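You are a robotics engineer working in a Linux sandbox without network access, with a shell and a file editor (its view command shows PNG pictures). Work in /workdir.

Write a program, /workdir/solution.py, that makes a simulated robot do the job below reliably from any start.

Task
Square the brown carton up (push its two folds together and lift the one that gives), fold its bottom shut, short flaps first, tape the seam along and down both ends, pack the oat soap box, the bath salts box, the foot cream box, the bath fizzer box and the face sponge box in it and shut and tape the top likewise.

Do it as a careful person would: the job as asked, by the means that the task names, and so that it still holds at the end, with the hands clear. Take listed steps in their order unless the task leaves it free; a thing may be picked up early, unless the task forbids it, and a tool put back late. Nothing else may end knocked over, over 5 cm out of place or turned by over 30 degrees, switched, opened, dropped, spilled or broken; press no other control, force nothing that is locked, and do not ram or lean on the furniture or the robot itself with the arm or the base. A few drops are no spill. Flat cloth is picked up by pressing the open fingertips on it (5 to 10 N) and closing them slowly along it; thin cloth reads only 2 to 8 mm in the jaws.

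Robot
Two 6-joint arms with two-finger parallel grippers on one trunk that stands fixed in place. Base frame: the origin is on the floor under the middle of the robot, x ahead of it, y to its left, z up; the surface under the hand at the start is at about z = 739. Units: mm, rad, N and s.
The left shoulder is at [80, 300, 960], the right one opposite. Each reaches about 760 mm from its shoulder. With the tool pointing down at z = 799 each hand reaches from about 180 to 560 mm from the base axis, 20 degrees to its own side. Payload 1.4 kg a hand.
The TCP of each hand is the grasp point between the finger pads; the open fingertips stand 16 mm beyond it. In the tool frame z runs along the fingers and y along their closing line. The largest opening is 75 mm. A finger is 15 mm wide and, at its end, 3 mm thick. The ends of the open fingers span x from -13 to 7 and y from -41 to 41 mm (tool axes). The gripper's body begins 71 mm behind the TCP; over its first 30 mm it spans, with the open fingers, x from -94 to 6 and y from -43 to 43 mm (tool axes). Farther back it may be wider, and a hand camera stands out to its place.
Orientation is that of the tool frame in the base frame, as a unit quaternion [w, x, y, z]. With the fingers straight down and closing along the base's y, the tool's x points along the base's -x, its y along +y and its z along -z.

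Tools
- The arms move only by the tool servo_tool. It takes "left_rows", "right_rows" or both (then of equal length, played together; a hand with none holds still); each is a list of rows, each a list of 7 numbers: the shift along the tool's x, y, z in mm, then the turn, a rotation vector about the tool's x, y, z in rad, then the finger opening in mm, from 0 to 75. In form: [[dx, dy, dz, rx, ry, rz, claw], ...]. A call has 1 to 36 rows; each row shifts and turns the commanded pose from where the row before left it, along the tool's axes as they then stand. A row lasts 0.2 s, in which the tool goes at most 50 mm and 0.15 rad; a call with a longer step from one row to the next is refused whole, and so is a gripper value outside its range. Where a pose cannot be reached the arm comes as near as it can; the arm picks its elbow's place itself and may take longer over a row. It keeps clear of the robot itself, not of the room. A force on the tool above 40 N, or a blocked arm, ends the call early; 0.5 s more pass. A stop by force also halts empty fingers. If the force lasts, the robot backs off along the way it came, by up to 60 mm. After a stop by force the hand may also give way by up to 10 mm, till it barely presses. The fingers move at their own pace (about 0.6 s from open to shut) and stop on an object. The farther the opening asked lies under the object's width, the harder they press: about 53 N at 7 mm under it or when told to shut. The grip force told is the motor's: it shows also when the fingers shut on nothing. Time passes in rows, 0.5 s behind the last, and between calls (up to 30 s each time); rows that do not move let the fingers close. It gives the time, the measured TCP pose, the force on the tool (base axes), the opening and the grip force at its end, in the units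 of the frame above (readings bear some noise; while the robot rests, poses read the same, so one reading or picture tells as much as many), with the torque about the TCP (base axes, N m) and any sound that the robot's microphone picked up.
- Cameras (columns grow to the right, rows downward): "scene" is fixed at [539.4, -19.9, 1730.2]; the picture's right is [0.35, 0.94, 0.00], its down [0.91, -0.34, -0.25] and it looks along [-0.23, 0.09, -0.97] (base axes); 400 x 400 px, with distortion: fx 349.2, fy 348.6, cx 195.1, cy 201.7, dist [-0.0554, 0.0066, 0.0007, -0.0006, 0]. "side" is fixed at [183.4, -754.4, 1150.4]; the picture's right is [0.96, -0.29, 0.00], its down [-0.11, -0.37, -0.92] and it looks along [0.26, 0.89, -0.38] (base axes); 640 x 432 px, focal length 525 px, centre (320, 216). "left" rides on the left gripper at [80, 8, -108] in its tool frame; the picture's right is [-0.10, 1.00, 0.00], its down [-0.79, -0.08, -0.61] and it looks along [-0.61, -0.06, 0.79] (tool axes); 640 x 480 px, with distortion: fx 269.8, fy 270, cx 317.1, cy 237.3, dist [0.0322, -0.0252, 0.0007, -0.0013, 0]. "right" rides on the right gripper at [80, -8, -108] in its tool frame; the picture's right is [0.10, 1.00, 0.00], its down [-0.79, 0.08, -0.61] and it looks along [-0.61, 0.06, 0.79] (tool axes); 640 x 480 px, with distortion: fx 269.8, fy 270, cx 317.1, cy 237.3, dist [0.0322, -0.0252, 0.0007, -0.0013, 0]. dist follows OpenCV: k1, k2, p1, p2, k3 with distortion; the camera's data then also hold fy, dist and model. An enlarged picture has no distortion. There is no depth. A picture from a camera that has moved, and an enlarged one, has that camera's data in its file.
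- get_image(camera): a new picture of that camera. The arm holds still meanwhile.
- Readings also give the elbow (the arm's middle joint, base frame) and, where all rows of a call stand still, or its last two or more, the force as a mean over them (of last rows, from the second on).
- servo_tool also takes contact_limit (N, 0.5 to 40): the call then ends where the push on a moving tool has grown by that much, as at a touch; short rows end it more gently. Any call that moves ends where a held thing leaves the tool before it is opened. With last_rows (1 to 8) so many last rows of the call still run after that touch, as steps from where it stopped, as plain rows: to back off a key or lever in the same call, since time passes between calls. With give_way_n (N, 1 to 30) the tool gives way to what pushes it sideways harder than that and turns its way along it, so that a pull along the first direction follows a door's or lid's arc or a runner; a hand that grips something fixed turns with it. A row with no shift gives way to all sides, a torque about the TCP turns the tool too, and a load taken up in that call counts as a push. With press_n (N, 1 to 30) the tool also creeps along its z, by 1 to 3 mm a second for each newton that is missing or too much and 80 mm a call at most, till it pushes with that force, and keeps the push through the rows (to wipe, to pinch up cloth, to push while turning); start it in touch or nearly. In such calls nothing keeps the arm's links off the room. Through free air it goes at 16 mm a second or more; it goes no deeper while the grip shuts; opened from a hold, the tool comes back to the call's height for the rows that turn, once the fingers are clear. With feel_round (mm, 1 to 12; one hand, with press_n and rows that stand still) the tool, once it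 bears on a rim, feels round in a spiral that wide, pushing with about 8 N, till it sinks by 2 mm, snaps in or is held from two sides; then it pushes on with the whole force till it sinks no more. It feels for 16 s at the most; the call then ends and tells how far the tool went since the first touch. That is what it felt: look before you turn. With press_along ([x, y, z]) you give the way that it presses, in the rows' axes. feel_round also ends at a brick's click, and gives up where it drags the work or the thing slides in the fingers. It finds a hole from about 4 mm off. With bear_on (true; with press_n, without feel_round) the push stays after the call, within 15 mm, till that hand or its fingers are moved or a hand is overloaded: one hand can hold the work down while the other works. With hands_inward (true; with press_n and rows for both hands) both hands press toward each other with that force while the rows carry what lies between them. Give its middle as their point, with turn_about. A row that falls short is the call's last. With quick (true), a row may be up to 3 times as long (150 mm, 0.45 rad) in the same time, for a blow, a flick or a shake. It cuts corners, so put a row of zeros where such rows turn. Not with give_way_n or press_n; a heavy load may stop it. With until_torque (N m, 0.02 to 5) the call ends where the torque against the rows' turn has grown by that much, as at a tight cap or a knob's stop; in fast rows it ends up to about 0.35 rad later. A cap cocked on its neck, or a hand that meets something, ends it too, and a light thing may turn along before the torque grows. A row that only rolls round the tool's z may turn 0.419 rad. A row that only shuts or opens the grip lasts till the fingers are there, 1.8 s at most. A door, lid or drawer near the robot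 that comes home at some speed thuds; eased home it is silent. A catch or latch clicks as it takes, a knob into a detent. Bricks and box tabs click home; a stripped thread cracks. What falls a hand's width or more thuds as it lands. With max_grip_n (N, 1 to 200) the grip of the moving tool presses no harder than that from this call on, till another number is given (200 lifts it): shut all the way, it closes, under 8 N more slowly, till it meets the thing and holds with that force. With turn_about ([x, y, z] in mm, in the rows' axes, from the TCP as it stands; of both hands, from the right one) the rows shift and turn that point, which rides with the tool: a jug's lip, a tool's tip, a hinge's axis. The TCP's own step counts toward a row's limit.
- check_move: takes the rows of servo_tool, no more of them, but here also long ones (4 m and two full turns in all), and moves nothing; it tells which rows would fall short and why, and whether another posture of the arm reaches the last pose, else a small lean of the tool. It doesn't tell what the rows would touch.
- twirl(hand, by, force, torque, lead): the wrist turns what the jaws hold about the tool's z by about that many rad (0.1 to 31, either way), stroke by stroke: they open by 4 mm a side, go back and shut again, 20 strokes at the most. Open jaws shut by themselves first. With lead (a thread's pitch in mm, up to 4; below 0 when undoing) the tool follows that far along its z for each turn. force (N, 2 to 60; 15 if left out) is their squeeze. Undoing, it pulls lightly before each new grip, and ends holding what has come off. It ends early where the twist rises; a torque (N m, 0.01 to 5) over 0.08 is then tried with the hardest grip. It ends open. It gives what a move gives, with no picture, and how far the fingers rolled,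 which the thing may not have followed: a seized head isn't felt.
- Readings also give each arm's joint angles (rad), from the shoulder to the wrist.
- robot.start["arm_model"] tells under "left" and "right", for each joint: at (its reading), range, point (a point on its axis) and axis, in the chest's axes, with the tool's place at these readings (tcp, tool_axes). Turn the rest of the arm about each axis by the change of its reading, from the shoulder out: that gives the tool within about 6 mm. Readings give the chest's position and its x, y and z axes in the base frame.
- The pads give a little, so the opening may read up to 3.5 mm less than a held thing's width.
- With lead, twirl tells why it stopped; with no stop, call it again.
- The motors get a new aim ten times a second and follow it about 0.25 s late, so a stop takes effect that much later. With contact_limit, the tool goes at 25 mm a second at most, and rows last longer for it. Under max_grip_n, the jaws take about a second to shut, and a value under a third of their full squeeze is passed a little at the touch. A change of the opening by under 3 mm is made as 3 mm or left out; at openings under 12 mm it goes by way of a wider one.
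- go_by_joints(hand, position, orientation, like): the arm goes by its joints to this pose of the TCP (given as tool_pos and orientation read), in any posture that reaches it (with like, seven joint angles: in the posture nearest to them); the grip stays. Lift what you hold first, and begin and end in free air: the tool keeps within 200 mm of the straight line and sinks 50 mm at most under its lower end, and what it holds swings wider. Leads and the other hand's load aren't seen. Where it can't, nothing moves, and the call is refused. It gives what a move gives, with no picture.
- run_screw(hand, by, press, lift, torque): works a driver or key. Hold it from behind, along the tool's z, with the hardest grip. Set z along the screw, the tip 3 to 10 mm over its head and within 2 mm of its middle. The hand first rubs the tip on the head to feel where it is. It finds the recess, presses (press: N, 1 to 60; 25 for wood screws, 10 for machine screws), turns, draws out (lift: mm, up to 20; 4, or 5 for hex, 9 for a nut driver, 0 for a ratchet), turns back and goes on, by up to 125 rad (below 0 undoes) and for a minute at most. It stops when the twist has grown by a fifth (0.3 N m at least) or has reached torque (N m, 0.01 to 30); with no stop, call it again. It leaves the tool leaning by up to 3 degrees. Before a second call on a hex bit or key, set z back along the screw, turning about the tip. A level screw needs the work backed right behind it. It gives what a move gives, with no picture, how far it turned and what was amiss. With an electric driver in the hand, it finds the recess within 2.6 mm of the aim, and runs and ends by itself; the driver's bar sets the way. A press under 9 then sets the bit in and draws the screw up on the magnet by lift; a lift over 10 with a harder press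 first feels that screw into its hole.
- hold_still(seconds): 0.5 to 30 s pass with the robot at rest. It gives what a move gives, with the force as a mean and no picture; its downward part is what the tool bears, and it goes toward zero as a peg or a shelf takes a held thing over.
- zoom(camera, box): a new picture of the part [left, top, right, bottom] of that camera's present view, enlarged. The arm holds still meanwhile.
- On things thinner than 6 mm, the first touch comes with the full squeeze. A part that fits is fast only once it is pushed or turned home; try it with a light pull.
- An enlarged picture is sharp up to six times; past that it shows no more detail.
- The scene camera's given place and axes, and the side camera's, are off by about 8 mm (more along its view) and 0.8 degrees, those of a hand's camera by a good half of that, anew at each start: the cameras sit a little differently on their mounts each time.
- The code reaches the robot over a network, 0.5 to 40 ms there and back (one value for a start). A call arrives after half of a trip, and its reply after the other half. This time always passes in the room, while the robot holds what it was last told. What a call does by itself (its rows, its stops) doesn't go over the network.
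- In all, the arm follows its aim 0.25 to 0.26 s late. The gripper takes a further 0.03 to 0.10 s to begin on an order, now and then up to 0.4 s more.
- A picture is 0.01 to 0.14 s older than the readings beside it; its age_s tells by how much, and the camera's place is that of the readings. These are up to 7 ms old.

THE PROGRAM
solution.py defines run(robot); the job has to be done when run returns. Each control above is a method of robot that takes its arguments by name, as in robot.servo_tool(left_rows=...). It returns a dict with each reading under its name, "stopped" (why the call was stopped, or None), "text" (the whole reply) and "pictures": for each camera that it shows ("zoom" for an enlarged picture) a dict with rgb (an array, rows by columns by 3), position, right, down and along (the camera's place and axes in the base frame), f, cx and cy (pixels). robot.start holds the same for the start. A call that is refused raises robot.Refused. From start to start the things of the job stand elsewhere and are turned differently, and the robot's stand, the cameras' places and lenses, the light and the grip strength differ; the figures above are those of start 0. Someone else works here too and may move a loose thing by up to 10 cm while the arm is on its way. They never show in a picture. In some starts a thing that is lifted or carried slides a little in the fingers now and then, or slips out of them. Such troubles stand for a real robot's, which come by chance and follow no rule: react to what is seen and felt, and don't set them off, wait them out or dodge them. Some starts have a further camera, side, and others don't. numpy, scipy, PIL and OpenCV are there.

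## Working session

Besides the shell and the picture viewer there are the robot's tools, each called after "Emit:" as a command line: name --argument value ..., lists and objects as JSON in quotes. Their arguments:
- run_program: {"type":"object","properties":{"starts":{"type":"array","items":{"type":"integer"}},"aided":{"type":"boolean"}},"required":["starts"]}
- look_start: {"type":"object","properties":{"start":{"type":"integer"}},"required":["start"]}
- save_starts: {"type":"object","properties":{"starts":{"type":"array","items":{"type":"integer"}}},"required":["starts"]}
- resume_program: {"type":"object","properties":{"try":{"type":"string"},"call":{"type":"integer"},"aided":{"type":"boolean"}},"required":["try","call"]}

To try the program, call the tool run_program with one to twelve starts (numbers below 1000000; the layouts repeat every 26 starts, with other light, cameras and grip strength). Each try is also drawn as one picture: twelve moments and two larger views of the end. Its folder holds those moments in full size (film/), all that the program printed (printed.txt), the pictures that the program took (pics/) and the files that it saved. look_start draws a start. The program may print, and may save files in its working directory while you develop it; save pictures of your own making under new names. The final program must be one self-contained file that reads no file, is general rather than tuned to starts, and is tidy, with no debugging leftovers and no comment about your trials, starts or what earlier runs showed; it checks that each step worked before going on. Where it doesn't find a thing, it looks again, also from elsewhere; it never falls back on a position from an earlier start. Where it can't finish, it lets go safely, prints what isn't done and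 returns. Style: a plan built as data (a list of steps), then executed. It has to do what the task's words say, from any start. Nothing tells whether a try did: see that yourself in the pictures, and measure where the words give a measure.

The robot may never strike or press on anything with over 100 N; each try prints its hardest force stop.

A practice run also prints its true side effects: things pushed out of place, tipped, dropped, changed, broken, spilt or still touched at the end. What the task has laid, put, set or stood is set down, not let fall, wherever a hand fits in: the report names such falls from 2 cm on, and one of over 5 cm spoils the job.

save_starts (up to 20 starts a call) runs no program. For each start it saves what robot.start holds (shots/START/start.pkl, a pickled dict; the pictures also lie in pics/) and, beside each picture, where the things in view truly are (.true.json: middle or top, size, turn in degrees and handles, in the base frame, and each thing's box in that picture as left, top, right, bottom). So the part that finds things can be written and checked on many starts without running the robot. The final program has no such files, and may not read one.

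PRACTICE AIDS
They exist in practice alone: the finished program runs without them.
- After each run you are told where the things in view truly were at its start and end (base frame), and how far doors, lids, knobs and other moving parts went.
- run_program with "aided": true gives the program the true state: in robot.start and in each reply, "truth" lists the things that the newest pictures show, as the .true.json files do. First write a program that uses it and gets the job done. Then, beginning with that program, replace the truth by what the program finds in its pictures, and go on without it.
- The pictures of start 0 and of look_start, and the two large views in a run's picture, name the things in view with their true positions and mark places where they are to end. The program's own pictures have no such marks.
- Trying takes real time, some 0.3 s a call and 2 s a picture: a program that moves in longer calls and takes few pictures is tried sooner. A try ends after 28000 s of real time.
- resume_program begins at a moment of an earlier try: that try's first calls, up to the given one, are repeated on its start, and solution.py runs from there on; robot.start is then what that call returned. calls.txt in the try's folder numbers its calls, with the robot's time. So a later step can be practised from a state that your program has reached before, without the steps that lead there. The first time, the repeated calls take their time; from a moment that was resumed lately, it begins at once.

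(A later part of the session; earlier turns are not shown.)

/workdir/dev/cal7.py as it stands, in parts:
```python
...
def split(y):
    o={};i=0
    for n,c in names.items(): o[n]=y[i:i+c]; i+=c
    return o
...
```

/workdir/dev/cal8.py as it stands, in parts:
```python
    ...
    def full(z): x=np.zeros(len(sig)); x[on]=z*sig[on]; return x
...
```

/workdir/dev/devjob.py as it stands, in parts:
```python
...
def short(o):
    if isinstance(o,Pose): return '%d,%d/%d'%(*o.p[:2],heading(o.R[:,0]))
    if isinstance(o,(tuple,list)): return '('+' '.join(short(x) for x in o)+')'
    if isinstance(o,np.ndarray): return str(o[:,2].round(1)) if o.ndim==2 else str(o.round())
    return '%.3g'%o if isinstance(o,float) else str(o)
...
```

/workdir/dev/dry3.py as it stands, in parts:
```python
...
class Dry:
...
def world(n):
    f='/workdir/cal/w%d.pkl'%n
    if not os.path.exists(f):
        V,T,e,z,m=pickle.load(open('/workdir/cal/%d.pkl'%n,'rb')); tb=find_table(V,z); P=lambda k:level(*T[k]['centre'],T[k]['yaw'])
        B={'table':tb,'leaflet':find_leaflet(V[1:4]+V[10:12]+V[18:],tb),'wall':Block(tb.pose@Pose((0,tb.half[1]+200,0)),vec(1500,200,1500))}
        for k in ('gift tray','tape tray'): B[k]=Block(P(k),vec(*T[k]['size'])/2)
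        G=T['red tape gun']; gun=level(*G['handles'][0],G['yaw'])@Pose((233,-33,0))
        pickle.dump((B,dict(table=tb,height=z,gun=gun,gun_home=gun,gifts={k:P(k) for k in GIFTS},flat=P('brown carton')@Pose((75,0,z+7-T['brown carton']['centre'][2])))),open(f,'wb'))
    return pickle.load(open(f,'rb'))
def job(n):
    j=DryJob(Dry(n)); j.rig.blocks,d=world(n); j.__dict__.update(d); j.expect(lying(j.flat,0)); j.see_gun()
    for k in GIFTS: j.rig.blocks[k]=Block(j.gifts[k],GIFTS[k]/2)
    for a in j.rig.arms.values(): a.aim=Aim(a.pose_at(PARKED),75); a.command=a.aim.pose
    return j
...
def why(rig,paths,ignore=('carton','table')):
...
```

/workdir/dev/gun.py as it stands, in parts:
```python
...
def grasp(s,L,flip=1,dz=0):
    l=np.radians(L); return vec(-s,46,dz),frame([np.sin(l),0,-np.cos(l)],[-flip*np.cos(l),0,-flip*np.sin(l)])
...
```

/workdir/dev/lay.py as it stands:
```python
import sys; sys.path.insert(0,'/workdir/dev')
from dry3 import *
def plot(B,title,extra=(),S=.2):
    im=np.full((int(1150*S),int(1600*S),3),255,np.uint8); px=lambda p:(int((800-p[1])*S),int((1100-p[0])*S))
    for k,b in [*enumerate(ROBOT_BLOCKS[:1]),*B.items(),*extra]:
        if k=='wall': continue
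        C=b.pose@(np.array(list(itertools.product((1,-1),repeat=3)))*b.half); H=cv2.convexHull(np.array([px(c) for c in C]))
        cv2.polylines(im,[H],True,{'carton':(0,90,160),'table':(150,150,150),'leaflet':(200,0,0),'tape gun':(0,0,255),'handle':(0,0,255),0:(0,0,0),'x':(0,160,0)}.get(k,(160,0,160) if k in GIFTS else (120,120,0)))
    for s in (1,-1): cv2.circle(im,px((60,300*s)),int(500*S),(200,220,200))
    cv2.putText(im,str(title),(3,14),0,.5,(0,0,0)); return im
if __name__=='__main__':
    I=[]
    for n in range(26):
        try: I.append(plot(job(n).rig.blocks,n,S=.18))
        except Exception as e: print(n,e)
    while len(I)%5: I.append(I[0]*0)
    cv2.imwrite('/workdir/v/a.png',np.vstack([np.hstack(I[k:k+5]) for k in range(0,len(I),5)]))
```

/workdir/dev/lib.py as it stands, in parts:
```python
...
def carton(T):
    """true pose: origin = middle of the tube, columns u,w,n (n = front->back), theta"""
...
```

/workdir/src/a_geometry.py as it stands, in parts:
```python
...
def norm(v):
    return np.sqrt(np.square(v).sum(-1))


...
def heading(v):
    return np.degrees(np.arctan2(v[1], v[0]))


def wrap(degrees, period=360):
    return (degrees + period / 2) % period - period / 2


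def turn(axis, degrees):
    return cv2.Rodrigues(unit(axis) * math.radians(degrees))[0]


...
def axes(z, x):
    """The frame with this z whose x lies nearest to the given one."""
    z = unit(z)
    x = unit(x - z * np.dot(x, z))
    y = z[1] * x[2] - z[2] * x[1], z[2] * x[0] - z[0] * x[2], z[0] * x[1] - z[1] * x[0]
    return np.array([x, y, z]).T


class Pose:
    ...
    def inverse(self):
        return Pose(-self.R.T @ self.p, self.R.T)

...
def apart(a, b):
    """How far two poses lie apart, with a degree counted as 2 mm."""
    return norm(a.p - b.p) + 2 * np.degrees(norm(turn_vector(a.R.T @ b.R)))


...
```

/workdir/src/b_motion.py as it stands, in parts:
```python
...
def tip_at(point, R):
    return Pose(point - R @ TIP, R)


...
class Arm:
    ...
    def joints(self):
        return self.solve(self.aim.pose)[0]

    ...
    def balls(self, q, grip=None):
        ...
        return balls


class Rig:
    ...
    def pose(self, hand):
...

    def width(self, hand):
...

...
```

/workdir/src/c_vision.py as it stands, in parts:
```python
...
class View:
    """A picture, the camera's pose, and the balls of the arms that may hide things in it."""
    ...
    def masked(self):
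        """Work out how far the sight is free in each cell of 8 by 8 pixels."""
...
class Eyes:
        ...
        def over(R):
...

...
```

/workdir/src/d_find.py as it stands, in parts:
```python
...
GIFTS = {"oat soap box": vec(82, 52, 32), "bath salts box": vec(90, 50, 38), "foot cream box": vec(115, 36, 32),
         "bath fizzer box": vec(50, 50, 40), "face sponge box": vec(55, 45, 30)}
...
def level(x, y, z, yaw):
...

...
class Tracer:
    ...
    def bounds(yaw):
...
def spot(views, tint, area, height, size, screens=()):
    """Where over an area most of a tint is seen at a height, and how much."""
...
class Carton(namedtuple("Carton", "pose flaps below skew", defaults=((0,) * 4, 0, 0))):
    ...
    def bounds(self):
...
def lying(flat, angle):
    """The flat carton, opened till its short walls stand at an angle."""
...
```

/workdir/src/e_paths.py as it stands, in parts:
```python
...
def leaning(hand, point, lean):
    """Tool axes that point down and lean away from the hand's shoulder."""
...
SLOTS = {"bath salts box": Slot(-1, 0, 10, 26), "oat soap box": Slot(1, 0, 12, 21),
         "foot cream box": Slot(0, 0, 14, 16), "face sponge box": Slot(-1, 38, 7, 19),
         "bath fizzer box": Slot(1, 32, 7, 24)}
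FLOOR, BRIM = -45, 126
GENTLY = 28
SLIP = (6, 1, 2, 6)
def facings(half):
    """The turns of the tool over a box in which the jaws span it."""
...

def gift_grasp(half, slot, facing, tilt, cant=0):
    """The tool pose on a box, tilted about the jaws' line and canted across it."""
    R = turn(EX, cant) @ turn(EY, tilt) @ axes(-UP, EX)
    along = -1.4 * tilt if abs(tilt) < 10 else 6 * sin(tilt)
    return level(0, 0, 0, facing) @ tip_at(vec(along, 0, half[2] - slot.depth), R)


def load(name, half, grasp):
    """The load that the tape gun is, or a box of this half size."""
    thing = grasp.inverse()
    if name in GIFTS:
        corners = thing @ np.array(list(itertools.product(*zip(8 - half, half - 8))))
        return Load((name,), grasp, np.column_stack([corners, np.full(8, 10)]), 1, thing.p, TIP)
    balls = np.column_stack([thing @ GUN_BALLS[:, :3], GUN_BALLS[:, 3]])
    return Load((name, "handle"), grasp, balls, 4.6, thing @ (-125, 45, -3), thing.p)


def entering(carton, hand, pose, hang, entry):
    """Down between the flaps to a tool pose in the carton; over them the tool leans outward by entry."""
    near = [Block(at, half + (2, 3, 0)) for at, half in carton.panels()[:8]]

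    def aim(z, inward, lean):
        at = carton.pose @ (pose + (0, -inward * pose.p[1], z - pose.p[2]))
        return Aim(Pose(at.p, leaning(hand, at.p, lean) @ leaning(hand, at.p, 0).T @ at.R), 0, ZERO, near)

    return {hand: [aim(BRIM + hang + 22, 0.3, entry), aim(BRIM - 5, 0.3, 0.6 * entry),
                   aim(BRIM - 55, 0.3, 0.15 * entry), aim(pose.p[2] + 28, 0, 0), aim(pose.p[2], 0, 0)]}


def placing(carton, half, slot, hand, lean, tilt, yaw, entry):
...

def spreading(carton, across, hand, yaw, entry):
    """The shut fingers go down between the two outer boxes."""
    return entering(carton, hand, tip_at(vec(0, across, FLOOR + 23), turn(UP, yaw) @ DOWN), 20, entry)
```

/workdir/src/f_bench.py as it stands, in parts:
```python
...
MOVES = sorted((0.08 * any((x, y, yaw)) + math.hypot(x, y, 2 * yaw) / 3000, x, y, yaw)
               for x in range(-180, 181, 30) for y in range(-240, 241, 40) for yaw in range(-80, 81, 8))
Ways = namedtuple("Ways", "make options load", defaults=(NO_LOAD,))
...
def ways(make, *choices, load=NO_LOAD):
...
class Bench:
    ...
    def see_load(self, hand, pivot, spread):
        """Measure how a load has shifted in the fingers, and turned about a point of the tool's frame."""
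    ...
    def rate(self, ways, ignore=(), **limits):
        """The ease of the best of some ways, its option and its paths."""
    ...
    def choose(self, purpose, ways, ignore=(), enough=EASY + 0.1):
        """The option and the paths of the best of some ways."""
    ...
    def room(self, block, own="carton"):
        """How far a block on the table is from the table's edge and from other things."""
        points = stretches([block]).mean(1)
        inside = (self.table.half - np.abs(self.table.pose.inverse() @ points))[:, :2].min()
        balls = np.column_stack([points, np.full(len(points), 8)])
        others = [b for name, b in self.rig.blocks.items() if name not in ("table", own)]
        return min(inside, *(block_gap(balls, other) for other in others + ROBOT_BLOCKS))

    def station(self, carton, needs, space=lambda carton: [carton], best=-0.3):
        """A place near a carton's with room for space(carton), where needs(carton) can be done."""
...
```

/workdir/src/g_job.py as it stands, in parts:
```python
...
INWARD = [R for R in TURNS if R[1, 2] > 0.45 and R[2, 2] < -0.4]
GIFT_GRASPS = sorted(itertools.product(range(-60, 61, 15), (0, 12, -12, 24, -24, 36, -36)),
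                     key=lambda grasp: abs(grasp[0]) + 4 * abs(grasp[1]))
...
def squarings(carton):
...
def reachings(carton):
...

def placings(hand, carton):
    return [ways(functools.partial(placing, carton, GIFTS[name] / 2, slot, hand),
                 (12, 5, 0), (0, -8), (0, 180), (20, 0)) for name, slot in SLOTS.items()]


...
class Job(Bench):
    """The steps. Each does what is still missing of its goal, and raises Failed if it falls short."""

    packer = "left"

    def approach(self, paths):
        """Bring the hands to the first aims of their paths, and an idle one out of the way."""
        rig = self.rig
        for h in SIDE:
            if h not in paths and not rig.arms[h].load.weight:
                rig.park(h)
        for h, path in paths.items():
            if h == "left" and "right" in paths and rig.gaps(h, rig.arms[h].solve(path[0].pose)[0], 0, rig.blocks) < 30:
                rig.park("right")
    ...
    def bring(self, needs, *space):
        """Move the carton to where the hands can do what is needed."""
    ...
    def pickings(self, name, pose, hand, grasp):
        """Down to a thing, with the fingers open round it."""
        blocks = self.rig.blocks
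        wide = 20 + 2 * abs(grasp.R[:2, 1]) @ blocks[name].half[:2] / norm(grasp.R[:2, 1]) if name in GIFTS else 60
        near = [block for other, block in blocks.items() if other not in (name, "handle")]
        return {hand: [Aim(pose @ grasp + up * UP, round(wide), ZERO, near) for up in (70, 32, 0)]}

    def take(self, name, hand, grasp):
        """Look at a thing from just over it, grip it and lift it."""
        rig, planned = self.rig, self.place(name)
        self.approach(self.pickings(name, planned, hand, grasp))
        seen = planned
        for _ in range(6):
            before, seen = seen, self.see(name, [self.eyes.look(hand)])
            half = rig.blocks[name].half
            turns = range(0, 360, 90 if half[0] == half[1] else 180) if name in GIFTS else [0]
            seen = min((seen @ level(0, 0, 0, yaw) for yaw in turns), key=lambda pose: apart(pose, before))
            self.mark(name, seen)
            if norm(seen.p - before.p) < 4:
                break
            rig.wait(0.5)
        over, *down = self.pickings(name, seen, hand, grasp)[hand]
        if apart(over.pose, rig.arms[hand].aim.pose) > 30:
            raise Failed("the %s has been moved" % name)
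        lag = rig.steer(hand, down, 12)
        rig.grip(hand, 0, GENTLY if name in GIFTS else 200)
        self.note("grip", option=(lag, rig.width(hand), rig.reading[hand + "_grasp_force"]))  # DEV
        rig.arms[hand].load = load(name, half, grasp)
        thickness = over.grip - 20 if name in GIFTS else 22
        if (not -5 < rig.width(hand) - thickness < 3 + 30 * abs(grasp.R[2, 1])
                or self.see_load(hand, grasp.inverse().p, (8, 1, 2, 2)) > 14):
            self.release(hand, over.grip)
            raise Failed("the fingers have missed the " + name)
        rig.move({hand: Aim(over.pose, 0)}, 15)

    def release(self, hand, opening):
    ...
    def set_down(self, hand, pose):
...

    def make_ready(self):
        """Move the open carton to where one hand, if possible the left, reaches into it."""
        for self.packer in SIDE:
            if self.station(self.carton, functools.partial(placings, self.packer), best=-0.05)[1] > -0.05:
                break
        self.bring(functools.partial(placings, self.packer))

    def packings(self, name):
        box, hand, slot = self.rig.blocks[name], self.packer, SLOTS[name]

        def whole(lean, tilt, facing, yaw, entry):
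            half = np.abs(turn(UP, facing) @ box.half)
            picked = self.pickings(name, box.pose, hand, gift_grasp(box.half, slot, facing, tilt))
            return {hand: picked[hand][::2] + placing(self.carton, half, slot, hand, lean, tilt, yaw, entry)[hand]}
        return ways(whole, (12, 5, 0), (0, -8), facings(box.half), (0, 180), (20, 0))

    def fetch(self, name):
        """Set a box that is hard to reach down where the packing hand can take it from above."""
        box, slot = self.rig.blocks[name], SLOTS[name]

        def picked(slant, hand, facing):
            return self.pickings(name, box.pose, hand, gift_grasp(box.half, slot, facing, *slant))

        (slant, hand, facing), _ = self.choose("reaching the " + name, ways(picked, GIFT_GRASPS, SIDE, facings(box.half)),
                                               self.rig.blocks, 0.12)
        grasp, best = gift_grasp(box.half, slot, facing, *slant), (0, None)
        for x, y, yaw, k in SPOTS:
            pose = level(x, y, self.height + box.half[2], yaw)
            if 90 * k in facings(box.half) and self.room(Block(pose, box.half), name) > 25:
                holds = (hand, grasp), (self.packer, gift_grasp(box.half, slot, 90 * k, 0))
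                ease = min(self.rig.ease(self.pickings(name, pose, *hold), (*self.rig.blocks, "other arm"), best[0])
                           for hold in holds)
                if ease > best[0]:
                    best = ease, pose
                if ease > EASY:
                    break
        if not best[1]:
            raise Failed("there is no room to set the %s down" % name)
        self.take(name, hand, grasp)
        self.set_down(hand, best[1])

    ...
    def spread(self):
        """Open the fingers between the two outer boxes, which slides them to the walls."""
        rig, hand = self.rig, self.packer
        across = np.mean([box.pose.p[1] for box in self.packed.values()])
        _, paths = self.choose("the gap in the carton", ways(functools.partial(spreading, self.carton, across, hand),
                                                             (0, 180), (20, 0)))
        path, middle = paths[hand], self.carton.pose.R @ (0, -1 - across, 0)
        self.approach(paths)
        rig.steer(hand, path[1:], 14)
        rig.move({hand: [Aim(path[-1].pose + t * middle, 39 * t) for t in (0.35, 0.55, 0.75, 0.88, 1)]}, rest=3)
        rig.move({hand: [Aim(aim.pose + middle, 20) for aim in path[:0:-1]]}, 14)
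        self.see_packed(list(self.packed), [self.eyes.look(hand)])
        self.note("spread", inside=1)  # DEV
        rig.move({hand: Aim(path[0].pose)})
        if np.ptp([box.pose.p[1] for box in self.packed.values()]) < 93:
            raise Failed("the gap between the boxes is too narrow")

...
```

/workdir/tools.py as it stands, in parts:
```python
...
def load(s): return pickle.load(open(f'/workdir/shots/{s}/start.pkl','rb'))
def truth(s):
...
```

View /workdir/v/a.png

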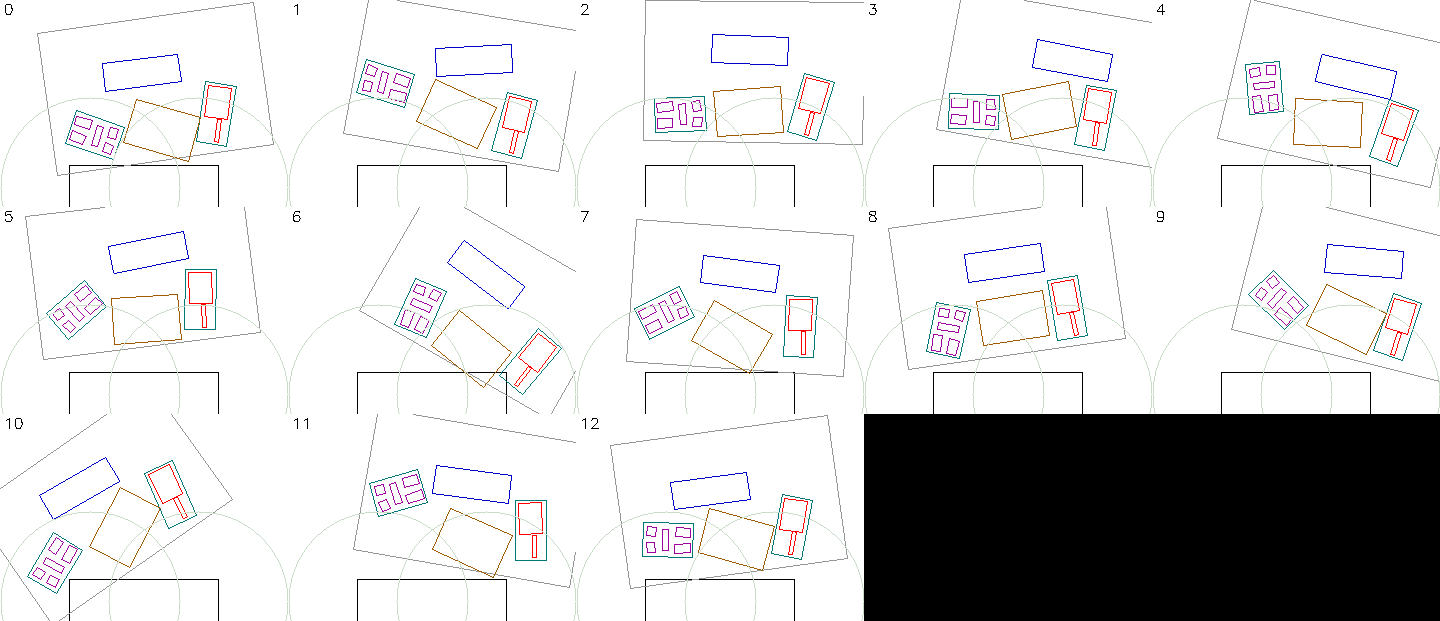

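```bash
cd /workdir && grep -n "def find_table" -A42 src/d_find.py; grep -n "class View" -A22 src/c_vision.py; cat tools.py | head -30; python3 -c "
import json;d=json.load(open('shots/13/pics/000_scene.true.json'));print(str(d)[:600])"; ls shots/13/pics
```

```text
193:def find_table(views, z):
194-    """The least rectangle round all wood that is seen at a height."""
195-    points = ground((0, -1000), (1100, 900), z, 5)
196-    like, seen = consensus(views, "wood", points)
197-    labels, _ = ndimage.label(ndimage.binary_opening(like > 0.5, iterations=2))
198-    wood = points[labels == 1 + np.bincount(labels.ravel(), minlength=2)[1:].argmax()]
199-    if len(wood) < 4000:
200-        raise Failed("the table is not in sight")
201-    bare = points[(like < 0.3) & (seen > 0)]
202-
203-    def bounds(yaw):
204-        R = turn(UP, yaw)
205-        low, high = np.percentile(wood @ R, (0.1, 99.9), axis=0)
206-        return Block(Pose(R @ (low + high) / 2 - 50 * UP, R), (high - low) / 2 + 50 * UP)
207-
208-    def misfit(block):
209-        return (np.abs(block.pose.inverse() @ bare) < block.half)[:, :2].all(1).sum()
210-
211-    return min(map(bounds, range(-40, 50)), key=misfit)
212-
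213-
214-def spot(views, tint, area, height, size, screens=()):
215-    """Where over an area most of a tint is seen at a height, and how much."""
216-    points = area.pose @ ground(-area.half, area.half, area.half[2] + height, 5)
217-    like = ndimage.uniform_filter(consensus(views, tint, points, screens)[0], int(size / 5))
218-    return points.reshape(-1, 3)[like.argmax()], like.max()
219-
220-
221-def find_gift(views, area, name, tray, screens):
222-    """A box that lies on an area, on the tray where there is one."""
223-    place, amount = spot(views, name, area, 4 + GIFTS[name][2] / 2, 30, screens)
224-    if amount > 0.3:
225-        on_tray = not tray or (np.abs(tray.pose.inverse() @ place) < tray.half + 8)[:2].all()
226-        guess = Pose(place + (7 * on_tray - 4) * UP)
227-        pose, support = Tracer(views, name, screens).locate(solid(GIFTS[name]), guess, 60, range(0, 180, 10))
228-        return Block(pose, GIFTS[name] / 2) if support > 0.25 else None
229-
230-
231-def find_gun(views, table):
232-    place, amount = spot(views, "tape gun", table, 35 + HUB[2], 55)
233-    if amount > 0.4:
234-        hub, support = Tracer(views, "tape gun").locate(lambda hub: gun_shape(hub @ Pose(-HUB)), Pose(place),
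235-                                                 12, range(-180, 180, 3))
6:class View:
7-    """A picture, the camera's pose, and the balls of the arms that may hide things in it."""
8-
9-    def __init__(self, camera, picture, balls):
10-        self.camera = camera
11-        self.rgb = np.asarray(picture["rgb"], np.uint8)
12-        self.given = self.pose = Pose(picture["position"], axes(picture["along"], picture["right"]))
13-        self.focal = vec(picture["f"], picture.get("fy", picture["f"]))
14-        self.centre = vec(picture["cx"], picture["cy"])
15-        self.distortion = vec(*picture.get("dist", np.zeros(5)))
16-        self.size = vec(*self.rgb.shape[1::-1])
17-        self.balls, self.free = balls, None
18-
19-    def masked(self):
20-        """Work out how far the sight is free in each cell of 8 by 8 pixels."""
21-        grid = np.mgrid[4:self.size[0]:8, 4:self.size[1]:8].T
22-        centres, radii = self.pose.inverse() @ self.balls[:, :3], self.balls[:, 3] + 7
23-        along = self.rays(grid.reshape(-1, 2)) @ centres.T
24-        hit = (norm(centres) ** 2 - along ** 2 < radii ** 2) & (along > radii)
25-        self.free = np.where(hit, along, 1e5).min(1).reshape(grid.shape[:2])
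26-        return self
27-
28-    def rays(self, pixels):
import json,pickle,cv2,numpy as np
def load(s): return pickle.load(open(f'/workdir/shots/{s}/start.pkl','rb'))
def truth(s):
    T={}
    for c in ['side','left','right','scene']:
        try: d=json.load(open(f'/workdir/shots/{s}/pics/000_{c}.true.json'))
        except Exception: continue
        for t in d['things']: T[t['name']]=t
    return T
def grid(ims,n,out):
    h=max(i.shape[0] for i in ims); w=max(i.shape[1] for i in ims)
    r=(len(ims)+n-1)//n
    G=np.zeros((r*h,n*w,3),np.uint8)
    for k,i in enumerate(ims): G[k//n*h:k//n*h+i.shape[0],k%n*w:k%n*w+i.shape[1]]=i
    cv2.imwrite(out,G[:,:,::-1])
def rd(p): return cv2.imread(p)[:,:,::-1].copy()
if __name__=='__main__':
    import sys
    n=int(sys.argv[1]); sc=float(sys.argv[2])
    ims=[]
    for p in sys.argv[3:]:
        i=rd(p); i=cv2.resize(i,None,fx=sc,fy=sc,interpolation=cv2.INTER_AREA if sc<1 else cv2.INTER_CUBIC)
        cv2.putText(i,p.split('/')[-1][:-4],(3,14),0,0.5,(255,255,0),1); ims.append(i)
    grid(ims,n,'/workdir/v/a.png')
{'time_s': 0.0, 'things': [{'name': 'brown carton', 'centre': [474.0, 43.0, 745.0], 'size': [220.0, 101.0, 4.0], 'yaw': -93.0, 'tilt': 0, 'foot_top_z': [743.0, 746.0]}, {'name': 'oat soap box', 'centre': [369.0, 291.0, 766.0], 'size': [82.0, 52.0, 32.0], 'yaw': 28.0, 'tilt': 0, 'foot_top_z': [750.0, 782.0], 'box': [262, 213, 285, 248]}, {'name': 'brown carton inside', 'top': [430.0, 45.0, 821.0], 'size': [208.0, 138.0], 'yaw': -93.0}, {'name': 'bath salts box', 'centre': [325.0, 370.0, 769.0], 'size': [90.0, 50.0, 38.0], 'yaw': 33.0, 'tilt': 0, 'foot_top_z': [750.0, 788.0], 'box': [297, 214, 3
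000_left.json
000_left.png
000_left.true.json
000_right.json
000_right.png
000_right.true.json
000_scene.json
000_scene.png
000_scene.true.json
000_side.json
000_side.png
000_side.true.json
```

```bash
cd /workdir && python3 - <<'F'
import re
s=open('dev/dry3.py').read()
s=s.replace("V,T,e,z,m=pickle.load(open('/workdir/cal/%d.pkl'%n,'rb')); tb","""if n<13: V,T,e,z,m=pickle.load(open('/workdir/cal/%d.pkl'%n,'rb'))
        else:
            S=tools.load(n); T=tools.truth(n); z=T['brown carton']['foot_top_z'][0]; rg=Rig(Dry(n)); bl=np.vstack([a.balls(a.joints())[0] for a in rg.arms.values()]); V=[View(c,S['pictures'][c],bl).masked() for c in ('scene','scene','left','right')]
        tb""")
s=s.replace("        if n<13","        if n<13",1)
open('dev/dry3.py','w').write(s)
F
sed -i 's/range(26)/range(13,26)/' dev/lay.py; python3 dev/lay.py
```

```text
13 'tape tray'
14 'tape tray'
15 'tape tray'
16 'brown carton'
17 'tape tray'
18 'tape tray'
19 'tape tray'
20 'brown carton'
21 'tape tray'
22 'brown carton'
23 'tape tray'
24 'tape tray'
25 'gift tray'Traceback (most recent call last):
  File "/workdir/dev/lay.py", line 17, in <module>
    cv2.imwrite('/workdir/v/a.png',np.vstack([np.hstack(I[k:k+5]) for k in range(0,len(I),5)]))
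                                   ~~~~~~~~~^^^^^^^^^^^^^^^^^^^^^^^^^^^^^^^^^^^^^^^^^^^^^^^^^^
    return _nx.concatenate(arrs, 0, dtype=dtype, casting=casting)
           ~~~~~~~~~~~~~~~^^^^^^^^^^^^^^^^^^^^^^^^^^^^^^^^^^^^^^^
ValueError: need at least one array to concatenate
```

View /workdir/v/a.png

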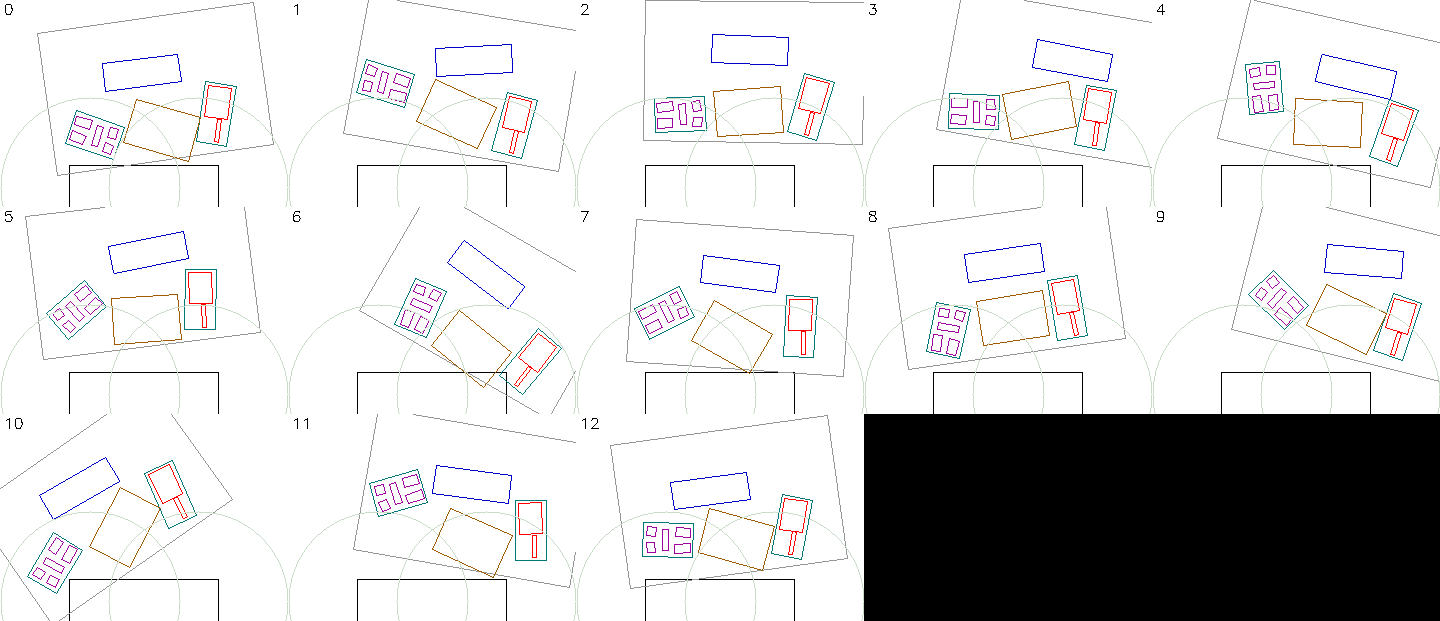

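```bash
cd /workdir && python3 - <<'F'
import tools
for n in (0,1,16,20,22,25,17):
    T=tools.truth(n); print(n,[(k[6:] if 'carton' in k else k,[int(x) for x in v.get('centre',v.get('top'))],v.get('yaw')) for k,v in T.items() if 'box' not in k and 'flap' not in k and 'wall' not in k], sum('box' in k for k in T))
F
```

```text
0 [('carton', [398, -30, 741], -106.0), ('carton inside', [355, -18, 818], -106.0), ('gift tray', [348, 273, 746], 161.0)] 5
1 [('carton', [496, -67, 732], -114.0), ('carton inside', [456, -48, 808], -114.0)] 5
16 [('carton inside', [417, 18, 821], -101.0), ('gift tray', [500, 319, 749], -23.0)] 5
20 [('carton inside', [381, -104, 824], -111.0), ('gift tray', [491, 166, 752], -74.0)] 5
22 [('carton inside', [516, -96, 816], -101.0), ('gift tray', [505, 219, 744], -160.0)] 5
25 [('carton', [454, -90, 745], -91.0), ('carton inside', [409, -89, 822], -91.0)] 5
17 [('carton', [501, 172, 735], -55.0), ('carton inside', [464, 147, 812], -55.0), ('gift tray', [372, 372, 740], 122.0)] 5
```

```bash
cd /workdir && cat > dev/g1.py <<'F'
import sys; sys.path.insert(0,'/workdir/dev')
from dry3 import *
j=job(4); B=j.rig.blocks
for n in range(26):
    T=tools.truth(n); P=lambda k:level(*T[k]['centre'],T[k]['yaw']); B.clear()
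    for k in GIFTS: B[k]=Block(P(k),GIFTS[k]/2)
    c=B['foot cream box']; B['gift tray']=Block(c.pose+-(c.half[2]+1)*UP,vec(200,200,6)); o=[]
    for name,slot in SLOTS.items():
        box=B[name]; d=box.pose.p-SHOULDER
        e,op,_=j.rate(ways(lambda slant,facing:j.pickings(name,box.pose,'left',gift_grasp(box.half,slot,facing,*slant)),GIFT_GRASPS,facings(box.half)),B,enough=.12)
        if op[0]!=(0,0) or e<.1: o.append('%s r%d/%d %.2f%s'%(name.split()[1],norm(d[:2]),wrap(heading(box.pose.R[:,0])-heading(d),180),e,op[0]))
        del B[name]
    print(n,*o,sep=' | ')
F
python3 dev/g1.py; grep -n "GIFTS = " -A3 src/d_find.py; python3 -c "
import tools;T=tools.truth(0);print(T['gift tray'],T['oat soap box'])"
```

```text
0
1 | salts r519/87 -0.03(0, 12) | soap r608/83 -0.24(15, 36) | cream r580/-12 0.15(30, 0) | sponge r564/-18 0.23(30, 0) | fizzer r648/-24 0.11(45, -12)
2 | sponge r482/28 0.24(15, 0)
3 | sponge r502/26 0.13(-15, 0)
4 | salts r472/18 0.28(15, 0) | soap r501/23 0.20(15, 0) | cream r578/-70 0.14(45, -12) | sponge r643/-73 0.15(45, 0) | fizzer r668/-75 0.07(45, 12)
5 | salts r490/-43 0.24(15, 0) | soap r560/-55 0.01(30, 0) | cream r467/32 0.40(15, 0)
6 | salts r451/0 0.28(15, 0) | soap r454/6 0.24(15, 0) | cream r548/-85 0.10(0, 12) | sponge r625/-87 0.22(45, 0) | fizzer r632/-87 0.26(45, 0)
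7 | cream r460/28 0.44(15, 0) | sponge r536/36 0.23(30, 0)
8
9 | soap r578/73 -0.08(0, -12) | cream r567/-22 0.17(30, 0) | sponge r567/-28 0.15(30, 0) | fizzer r645/-33 0.11(45, -12)
10
11 | salts r615/-51 -0.04(30, -12) | soap r691/-60 -0.22(15, -36) | cream r605/27 0.31(45, 0) | sponge r534/24 0.21(-30, 0) | fizzer r619/12 0.31(45, 0)
12
13
14 | fizzer r478/-62 0.14(-15, 0)
15
16 | fizzer r526/-36 0.36(30, 0)
17
18 | salts r480/35 0.28(15, 0)
19 | cream r231/10 0.44(-15, 0)
20 | cream r463/-55 0.35(15, 0) | sponge r511/-61 0.16(-30, 0) | fizzer r555/-62 0.13(-30, 0)
21 | soap r519/-55 0.23(30, 0)
22 | cream r458/33 0.44(15, 0) | sponge r539/41 0.23(30, 0) | fizzer r471/39 0.35(15, 0)
23 | salts r215/-15 0.05(-15, 0) | soap r204/4 0.19(-15, 0)
24 | salts r542/-89 -0.03(0, 12) | cream r500/9 0.21(15, 0) | sponge r558/20 0.23(30, 0)
25 | salts r607/14 -0.04(30, 12) | soap r598/0 0.04(30, 0) | cream r504/-79 0.19(0, 12)
5:GIFTS = {"oat soap box": vec(82, 52, 32), "bath salts box": vec(90, 50, 38), "foot cream box": vec(115, 36, 32),
6-         "bath fizzer box": vec(50, 50, 40), "face sponge box": vec(55, 45, 30)}
7-HUB, HANDLE = vec(-105, 60, 26), vec(-230, 33, 0)
8-# Colours in light and in shade, as the logarithms of red (real) and blue (imaginary) over green.
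{'name': 'gift tray', 'centre': [348.0, 273.0, 746.0], 'size': [190.0, 280.0, 13.0], 'yaw': 161.0, 'tilt': 0, 'foot_top_z': [739.0, 752.0], 'box': [212, 164, 313, 229]} {'name': 'oat soap box', 'centre': [334.0, 368.0, 762.0], 'size': [82.0, 52.0, 32.0], 'yaw': -111.0, 'tilt': 0, 'foot_top_z': [746.0, 778.0], 'box': [275, 168, 295, 188]}
```

```bash
cd /workdir && cat > dev/g1.py <<'F'
import sys; sys.path.insert(0,'/workdir/dev')
from dry3 import *
j=job(4); B=j.rig.blocks
def gg(half,facing,tilt,cant,twist):
    R = turn(UP,twist) @ turn(EX, cant) @ turn(EY, tilt) @ axes(-UP, EX)
    return level(0, 0, 0, facing) @ tip_at(vec(0, 0, half[2] - 18), R)
G=sorted(itertools.product(range(-60,61,15),(0,10,-10,20,-20),(0,12,-12,24,-24)),key=lambda g:abs(g[0])+4*abs(g[1])+3*abs(g[2]))
for n in (1,4,5,9,11,23,24,25):
    T=tools.truth(n); P=lambda k:level(*T[k]['centre'],T[k]['yaw']); B.clear()
    for k in GIFTS: B[k]=Block(P(k),GIFTS[k]/2)
    c=B['foot cream box']; B['gift tray']=Block(c.pose+-(c.half[2]+6)*UP,vec(200,200,6))
    for name,slot in SLOTS.items():
        box=B[name]; d=box.pose.p-SHOULDER
        e,op,pa=j.rate(ways(lambda slant,facing:j.pickings(name,box.pose,'left',gg(box.half,facing,*slant)),G,facings(box.half)),B,enough=.1)
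        if op[0][1:]!=(0,0) or e<.1: print(n,'%s r%d/%d %.2f%s'%(name.split()[1],norm(d[:2]),wrap(heading(box.pose.R[:,0])-heading(d),180),e,op[0]),pa['left'][0].grip,end=''); why(j.rig,pa,B)
        del B[name]
F
python3 - <<'F'
s=open('/workdir/src/g_job.py').read()
old=s[s.index("        wide = 20 + 2 * abs(grasp.R"):s.index("        near = [block for other, block")]
s=s.replace(old,"        wide = min(75, 20 + span(blocks[name].half, grasp)) if name in GIFTS else 60\n")
open('/workdir/src/g_job.py','w').write(s)
s=open('/workdir/src/e_paths.py').read()
s=s.replace('''def load(name, half, grasp):''','''def span(half, grasp):
    """How thick a box is along the jaws' line."""
    return 2 / np.abs(grasp.R[:2, 1] / half[:2]).max()


def load(name, half, grasp):''')
open('/workdir/src/e_paths.py','w').write(s)
F
python3 dev/g1.py
```

```text
1 salts r519/87 0.20(0, 10, 0) 71    left 0.20:reach 0.26:reach 0.29:reach
1 soap r608/83 0.23(60, 10, -24) 75    left 0.23:reach 0.25:reach 0.24:reach
1 fizzer r648/-24 0.11(45, 0, 12) 71    left 0.11:reach 0.14:reach 0.15:reach
4 cream r578/-70 0.13(0, 20, 0) 58    left 0.16:j5 0.16:j5 0.16:j5
4 fizzer r668/-75 0.11(45, 20, 12) 74    left 0.11:reach 0.14:reach 0.15:reach
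5 soap r560/-55 0.25(30, -10, 0) 73    left 0.25:reach 0.30:reach 0.32:reach
9 soap r578/73 0.10(-45, 0, -12) 73    left 0.10:reach 0.12:reach 0.12:reach
9 fizzer r645/-33 0.10(45, -10, 0) 71    left 0.10:reach 0.14:reach 0.16:reach
11 salts r615/-51 0.14(45, -10, 0) 71    left 0.14:reach 0.18:reach 0.20:reach
11 soap r691/-60 -0.05(45, -20, 24) 75    left -0.05:reach -0.02:reach -0.01:reach
24 salts r542/-89 0.11(0, 10, 12) 72    left 0.11:reach 0.17:reach 0.20:reach
25 soap r598/0 0.30(45, 0, -12) 73    left 0.43:reach 0.47:reach 0.30:near1
```

```bash
cd /workdir && python3 - <<'F'
def sub(f,*pairs):
    s=open(f).read()
    for a,b in zip(pairs[::2],pairs[1::2]):
        assert s.count(a)>=1,a
        s=s.replace(a,b)
    open(f,'w').write(s)
open('/workdir/dev/ed.py','w').write('''def sub(f,*pairs):
    f='/workdir/'+(f if '/' in f else __import__('glob').glob('src/'+f+'_*.py',root_dir='/workdir')[0]); s=open(f).read()
    for a,b in zip(pairs[::2],pairs[1::2]):
        if isinstance(a,tuple): i=s.index(a[0]); a=s[i:s.index(a[1],i)]
        assert a in s,a
        s=s.replace(a,b)
    open(f,'w').write(s)
''')
import sys; sys.path.insert(0,'/workdir/dev')
from ed import sub
sub('e',('def gift_grasp','def load'),'''def gift_grasp(half, slot, facing, tilt, cant=0, twist=0):
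    """The tool pose on a box, tilted about the jaws' line, which may be canted and twisted."""
    R = turn(UP, twist) @ turn(EX, cant) @ turn(EY, tilt) @ axes(-UP, EX)
    along, depth = (-1.4 * tilt, slot.depth) if abs(tilt) < 10 and not cant else (8 * sin(tilt), half[2] + 1)
    return level(0, 0, 0, facing) @ tip_at(vec(along, 0, half[2] - depth), R)


def squared(grasp):
    """A grasp after the shutting jaws have turned the thing square to them."""
    line = grasp.R[:, 1]
    return Pose(ZERO, Rotation.from_rotvec(np.cross(line, np.round(0.7 * line))).as_matrix()) @ grasp


''')
sub('g',('GIFT_GRASPS = ','SPOTS'),'''GIFT_GRASPS = sorted(itertools.product(range(-60, 61, 15), (0, 10, -10, 20, -20), (0, 12, -12, 24, -24)),
                     key=lambda grasp: np.abs(grasp) @ (1, 4, 3))
''',
"        wide = min(75, 20 + span(blocks[name].half, grasp)) if name in GIFTS else 60\n",
"        wide = min(75, 20 + 2 * np.abs(grasp.R[:, 1]) @ blocks[name].half) if name in GIFTS else 60\n        way = UP - 0.5 * (pose @ grasp).R[:, 2] * (1, 1, 0)\n",
"Aim(pose @ grasp + up * UP, round(wide)","Aim(pose @ grasp + up * way, round(wide)",
("        rig.arms[hand].load = load(name, half, grasp)","            self.release(hand, over.grip)"),
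'''        rig.arms[hand].load = load(name, half, squared(grasp))
        thickness = 2 * half[np.abs(grasp.R[:, 1]).argmax()] if name in GIFTS else 22
        if (not -5 < rig.width(hand) - thickness < 3 + apart(grasp, squared(grasp)) / 3
                or self.see_load(hand, grasp.inverse().p, (8, 1, 2, 2)) > 14):
''',
'    packer = "left"\n\n','',
('    def make_ready','    def packings'),'''    def make_ready(self):
        """Move the open carton to where the packing hand reaches into it."""
        self.bring(placings)

''',
'def placings(hand, carton)','def placings(carton)','GIFTS[name] / 2, slot, hand)','GIFTS[name] / 2, slot)',
'placing(self.carton, half, slot, hand, ','placing(self.carton, half, slot, ','across, hand),','across),',
('        def picked(slant','        if not best[1]:'),'''        def picked(pose, slant, facing):
            return self.pickings(name, pose, PACKER, gift_grasp(box.half, slot, facing, *slant))

        (slant, facing), _ = self.choose("reaching the " + name, ways(functools.partial(picked, box.pose), GIFT_GRASPS,
                                                                      facings(box.half)), self.rig.blocks, 0.1)
        best = 0, None
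        for x, y, yaw in SPOTS:
            pose = level(x, y, self.height + box.half[2], yaw)
            if best[0] < EASY and self.room(Block(pose, box.half), name) > 25:
                holds = ways(picked, [pose], [slant[:1]], [facing]), ways(picked, [pose], [[0]], facings(box.half))
                ease = min(self.rate(hold, self.rig.blocks, least=best[0])[0] for hold in holds)
                if ease > best[0]:
                    best = ease, pose
''',
'''        self.take(name, hand, grasp)
        self.set_down(hand, best[1])''','''        self.take(name, PACKER, gift_grasp(box.half, slot, facing, *slant))
        self.set_down(PACKER, best[1])''',
('SPOTS = ','GUN = '),'''SPOTS = sorted(itertools.product(range(240, 521, 40), range(-40, 641, 40), range(0, 360, 30)),
               key=lambda spot: math.hypot(spot[0] - 400, spot[1] - 260))
''','self.packer','PACKER')
sub('e','def entering(carton, hand, ','def entering(carton, ','leaning(hand, at.p, lean) @ leaning(hand, at.p, 0)','leaning(PACKER, at.p, lean) @ leaning(PACKER, at.p, 0)',
'return {hand: [aim(BRIM + hang + 22, 0.3, entry), aim(BRIM - 5, 0.3, 0.6 * entry),\n','return {PACKER: [aim(BRIM + hang + 22, 0.3, entry), aim(BRIM - 5, 0.3, 0.6 * entry),\n  ','slot, hand, lean','slot, lean','entering(carton, hand, ','entering(carton, ','across, hand, yaw','across, yaw','GENTLY = 28','PACKER = "left"\nGENTLY = 28')
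sub('f','range(-180, 181, 30)','range(-270, 181, 30)')
F
grep -hvE "roll |lags|load |grip  |low  |open  " /tmp/dB.txt | cut -c1-110 | tail -29
```

```text
  station 0.18 (350 175 88 0) cpu40
  the short flaps 0.18 ((15 0) (40 0)) cpu40
== 4 fold the long bottom (132 s, #63)
  station 0.04 (500 55.3 152 320) cpu47
  slide  (0.6 [  0. -45. -22.] (0.323 (25 30)) (0.151 (40 45))) cpu47
  station -0.06 (470 23.3 166 165) cpu52
  slide  (0.6 [  0.  45. -22.] (0.0252 (10 45)) (0.0111 (55 55))) cpu53
  ! ('left', 551, 320, 162, 152, 107) margin 0.38 [0]
  station 0.03 (488 55.3 158 46) cpu55
fold the long bottom flaps over them: the arms have no room for moving the carton
##### 5
== 1 square the carton up (0 s, #1)
  station -0.18 (477 -11.8 94 0) cpu4
  squaring 0.08 (30 0.4 20) cpu4
== 2 stand it with its (49 s, #24)
  station 0.02 (472 63 94 0) cpu43
  standing the carton up 0.03 (right -72 -1) cpu43
== 3 fold the short bottom (70 s, #36)
  station 0.02 (472 63 94 0) cpu79
  the short flaps 0.02 ((15 0) (40 0)) cpu80
== 4 fold the long bottom (106 s, #48)
  station 0.13 (502 23 150 162) cpu85
  slide  (0.6 [  0.  45. -22.] (0.385 (10 45)) (0.338 (40 45))) cpu85
  station 0.15 (490 -1 152 88) cpu88
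  slide  (0.6 [  0.  45. -22.] (0.382 (10 45)) (0.149 (55 55))) cpu89
  station 0.16 (490 15 150 16) cpu90
  slide  (0.3 [  0.  45. -22.] (0.382 (10 45)) (0.0533 (55 55))) cpu90
  station 0.16 (490 15 152 16) cpu91
fold the long bottom flaps over them: the arms have no room for moving the carton
```

```bash
cd /workdir && python3 - <<'F'
import sys; sys.path.insert(0,'/workdir/dev')
from ed import sub
sub('g',('        elif carton.below:\n            force, grips','        def course'),'''        else:
            force, z = (6 + len(self.packed), 10) if carton.below else (2 + carton.flaps[0] / 22, -22)
            grips = [(vec(0, along, z), EX) for along in (0, 45, -45)]
            if abs(carton.pose.R[2, 2]) > 0.9:
                grips += [(vec(along, 0, z), s * EY) for along in (0, 60, -60) for s in (1, -1)]

''')
F
cat > dev/g2.py <<'F'
import sys; sys.path.insert(0,'/workdir/dev')
from lay import *
I=[]
for n in range(13):
    j=job(n); c,e=j.station(j.carton,lambda carton: [squarings(carton), reachings(lying(carton.flat, 90))],lambda carton: [carton, lying(carton.flat, 135)])
    r=j.rate(squarings(c),['table'])
    print(n,'%.2f'%e,short(c.pose),'mv%d room %d %d reach %.2f'%(apart(c.pose,j.carton.pose),j.room(c.bounds()),j.room(lying(c.flat,135).bounds()),j.rate(reachings(lying(c.flat,90)),['table'])[0]),'sq %.2f'%r[0],r[1])
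    if r[0]<.05: why(j.rig,r[2])
    I.append(plot(j.rig.blocks,n,[('x',c.bounds())],.17)[30:,30:-20])
cv2.imwrite('v/a.png',np.vstack([np.hstack((I+I)[k:k+5]) for k in (0,5,10)]))
F
python3 dev/g2.py
```

```text
  station -0.21 (407 -102 74 30) cpu2
0 -0.21 407,-102/74 mv30 room -5 -9 reach 0.31 sq -0.03 (30, 0.4, -20)
    left 0.41:face s 0.41:face s 0.41:face s 0.41:face s
    right -0.03:tape t 0.05:tape t 0.09:0 0.56:j2
  station 0.03 (405 -136 74 76) cpu2
1 0.03 405,-135/74 mv76 room 10 16 reach 0.25 sq 0.21 (30, 0.2, -20)
  station -0.12 (479 -161 94 0) cpu2
2 -0.12 479,-160/94 mv0 room 10 -9 reach 0.57 sq 0.12 (30, 0.4, -20)
  station -0.19 (486 -177 101 0) cpu2
3 -0.19 486,-176/101 mv0 room -1 -15 reach 0.70 sq -0.09 (30, 0.2, 0)
    left 0.06:bath f 0.20:bath f 0.20:bath f 0.20:bath f
    right -0.09:tape g -0.09:tape g 0.20:reach 0.61:reach
  station 0.09 (386 -219 71 82) cpu2
4 0.09 386,-218/71 mv82 room 34 17 reach 0.19 sq 0.19 (30, 0.4, 20)
  station -0.18 (477 -11.8 94 0) cpu2
5 -0.18 477,-11/94 mv0 room 16 -14 reach 0.58 sq 0.08 (30, 0.4, 20)
  station -0.21 (312 -219 59 16) cpu2
6 -0.21 311,-219/59 mv15 room -1 -9 reach 0.00 sq -0.12 (42, 0.2, 20)
    left 0.05:oat so 0.05:oat so 0.05:oat so 0.05:oat so
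    right -0.12:tape g -0.11:0 -0.11:0 0.28:j2
  station -0.06 (406 -145 84 133) cpu2
7 -0.06 406,-144/84 mv133 room 13 11 reach 0.06 sq 0.06 (30, 0.2, -20)
  station -0.12 (482 -26.1 99 0) cpu2
8 -0.12 481,-26/99 mv0 room 30 -9 reach 0.49 sq -0.09 (30, 0.4, -20)
    left 0.57:bath f 0.56:bath f 0.56:bath f 0.56:bath f
    right -0.09:tape g -0.02:tape g 0.96:reach 1.03:reach
  station -0.14 (475 -282 64 0) cpu2
9 -0.14 475,-282/64 mv0 room -11 -9 reach 0.69 sq -0.14 (42, 0.4, -20)
    left -0.14:reach -0.14:reach -0.14:reach -0.14:reach
    right -0.13:tape t -0.03:tape t 0.71:j4 0.64:j2
  station -0.15 (498 106 112 110) cpu2
10 -0.15 498,105/112 mv110 room 10 -3 reach 0.69 sq 0.01 (30, 0.4, -20)
    left 0.43:bath s 0.56:bath s 0.56:bath s 0.56:bath s
    right 0.01:tape t 0.10:tape t 0.31:reach 0.38:reach
  station 0.14 (414 -224 82 62) cpu0
11 0.14 414,-223/82 mv62 room 31 18 reach 0.25 sq 0.42 (30, 0.4, -20)
  station -0.20 (403 -90.4 83 16) cpu2
12 -0.20 402,-90/83 mv16 room 8 -8 reach 0.03 sq -0.04 (30, 0.4, 20)
    left 0.23:oat so 0.27:bath s 0.27:bath s 0.27:bath s
    right -0.04:tape t 0.04:tape t 0.66:j2 0.73:j2
```

```bash
cd /workdir && python3 - <<'F'
import sys; sys.path.insert(0,'/workdir/dev')
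from ed import sub
sub('g','lying(carton.flat, 135)]','lying(carton.flat, 98)]','name) > 25','name) > 30')
sub('dev/g2.py','135','98')
sub('f','np.full(len(points), 8)','np.zeros(len(points))')
F
python3 dev/g2.py | grep -v station
```

```text
0 -0.11 467,-62/66 mv114 room 0 0 reach 0.58 sq 0.36 (30, 0.4, -20)
1 0.25 465,-135/66 mv0 room 21 21 reach 0.61 sq 0.29 (30, 0.4, -20)
2 0.16 479,-160/86 mv15 room 34 28 reach 0.63 sq 0.25 (30, 0.4, 0)
3 -0.04 456,-176/77 mv78 room 19 4 reach 0.66 sq 0.12 (30, 0.4, -20)
4 0.16 416,-178/79 mv15 room 69 54 reach 0.30 sq 0.31 (30, 0, -20)
5 0.08 477,-11/94 mv0 room 16 11 reach 0.58 sq 0.08 (30, 0.4, 20)
6 -0.00 401,-259/83 mv162 room 14 26 reach 0.12 sq 0.24 (30, 0.2, 20)
7 0.16 406,-64/76 mv61 room 36 21 reach 0.28 sq 0.32 (30, 0.2, -20)
8 0.16 451,-26/91 mv46 room 23 35 reach 0.36 sq 0.29 (30, 0.4, -20)
9 -0.10 445,-242/72 mv66 room 13 0 reach 0.64 sq 0.13 (30, 0.4, -20)
10 0.14 438,105/112 mv110 room 23 54 reach 0.33 sq 0.28 (30, 0.2, -20)
11 0.16 414,-223/74 mv46 room 27 51 reach 0.37 sq 0.48 (30, 0.4, 0)
12 -0.03 402,-90/74 mv0 room 0 16 reach 0.26 sq -0.03 (30, 0.4, -20)
    left 0.18:oat so 0.28:bath s 0.28:bath s 0.28:bath s
    right -0.03:tape t 0.05:tape t 0.05:0 0.56:j2
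```

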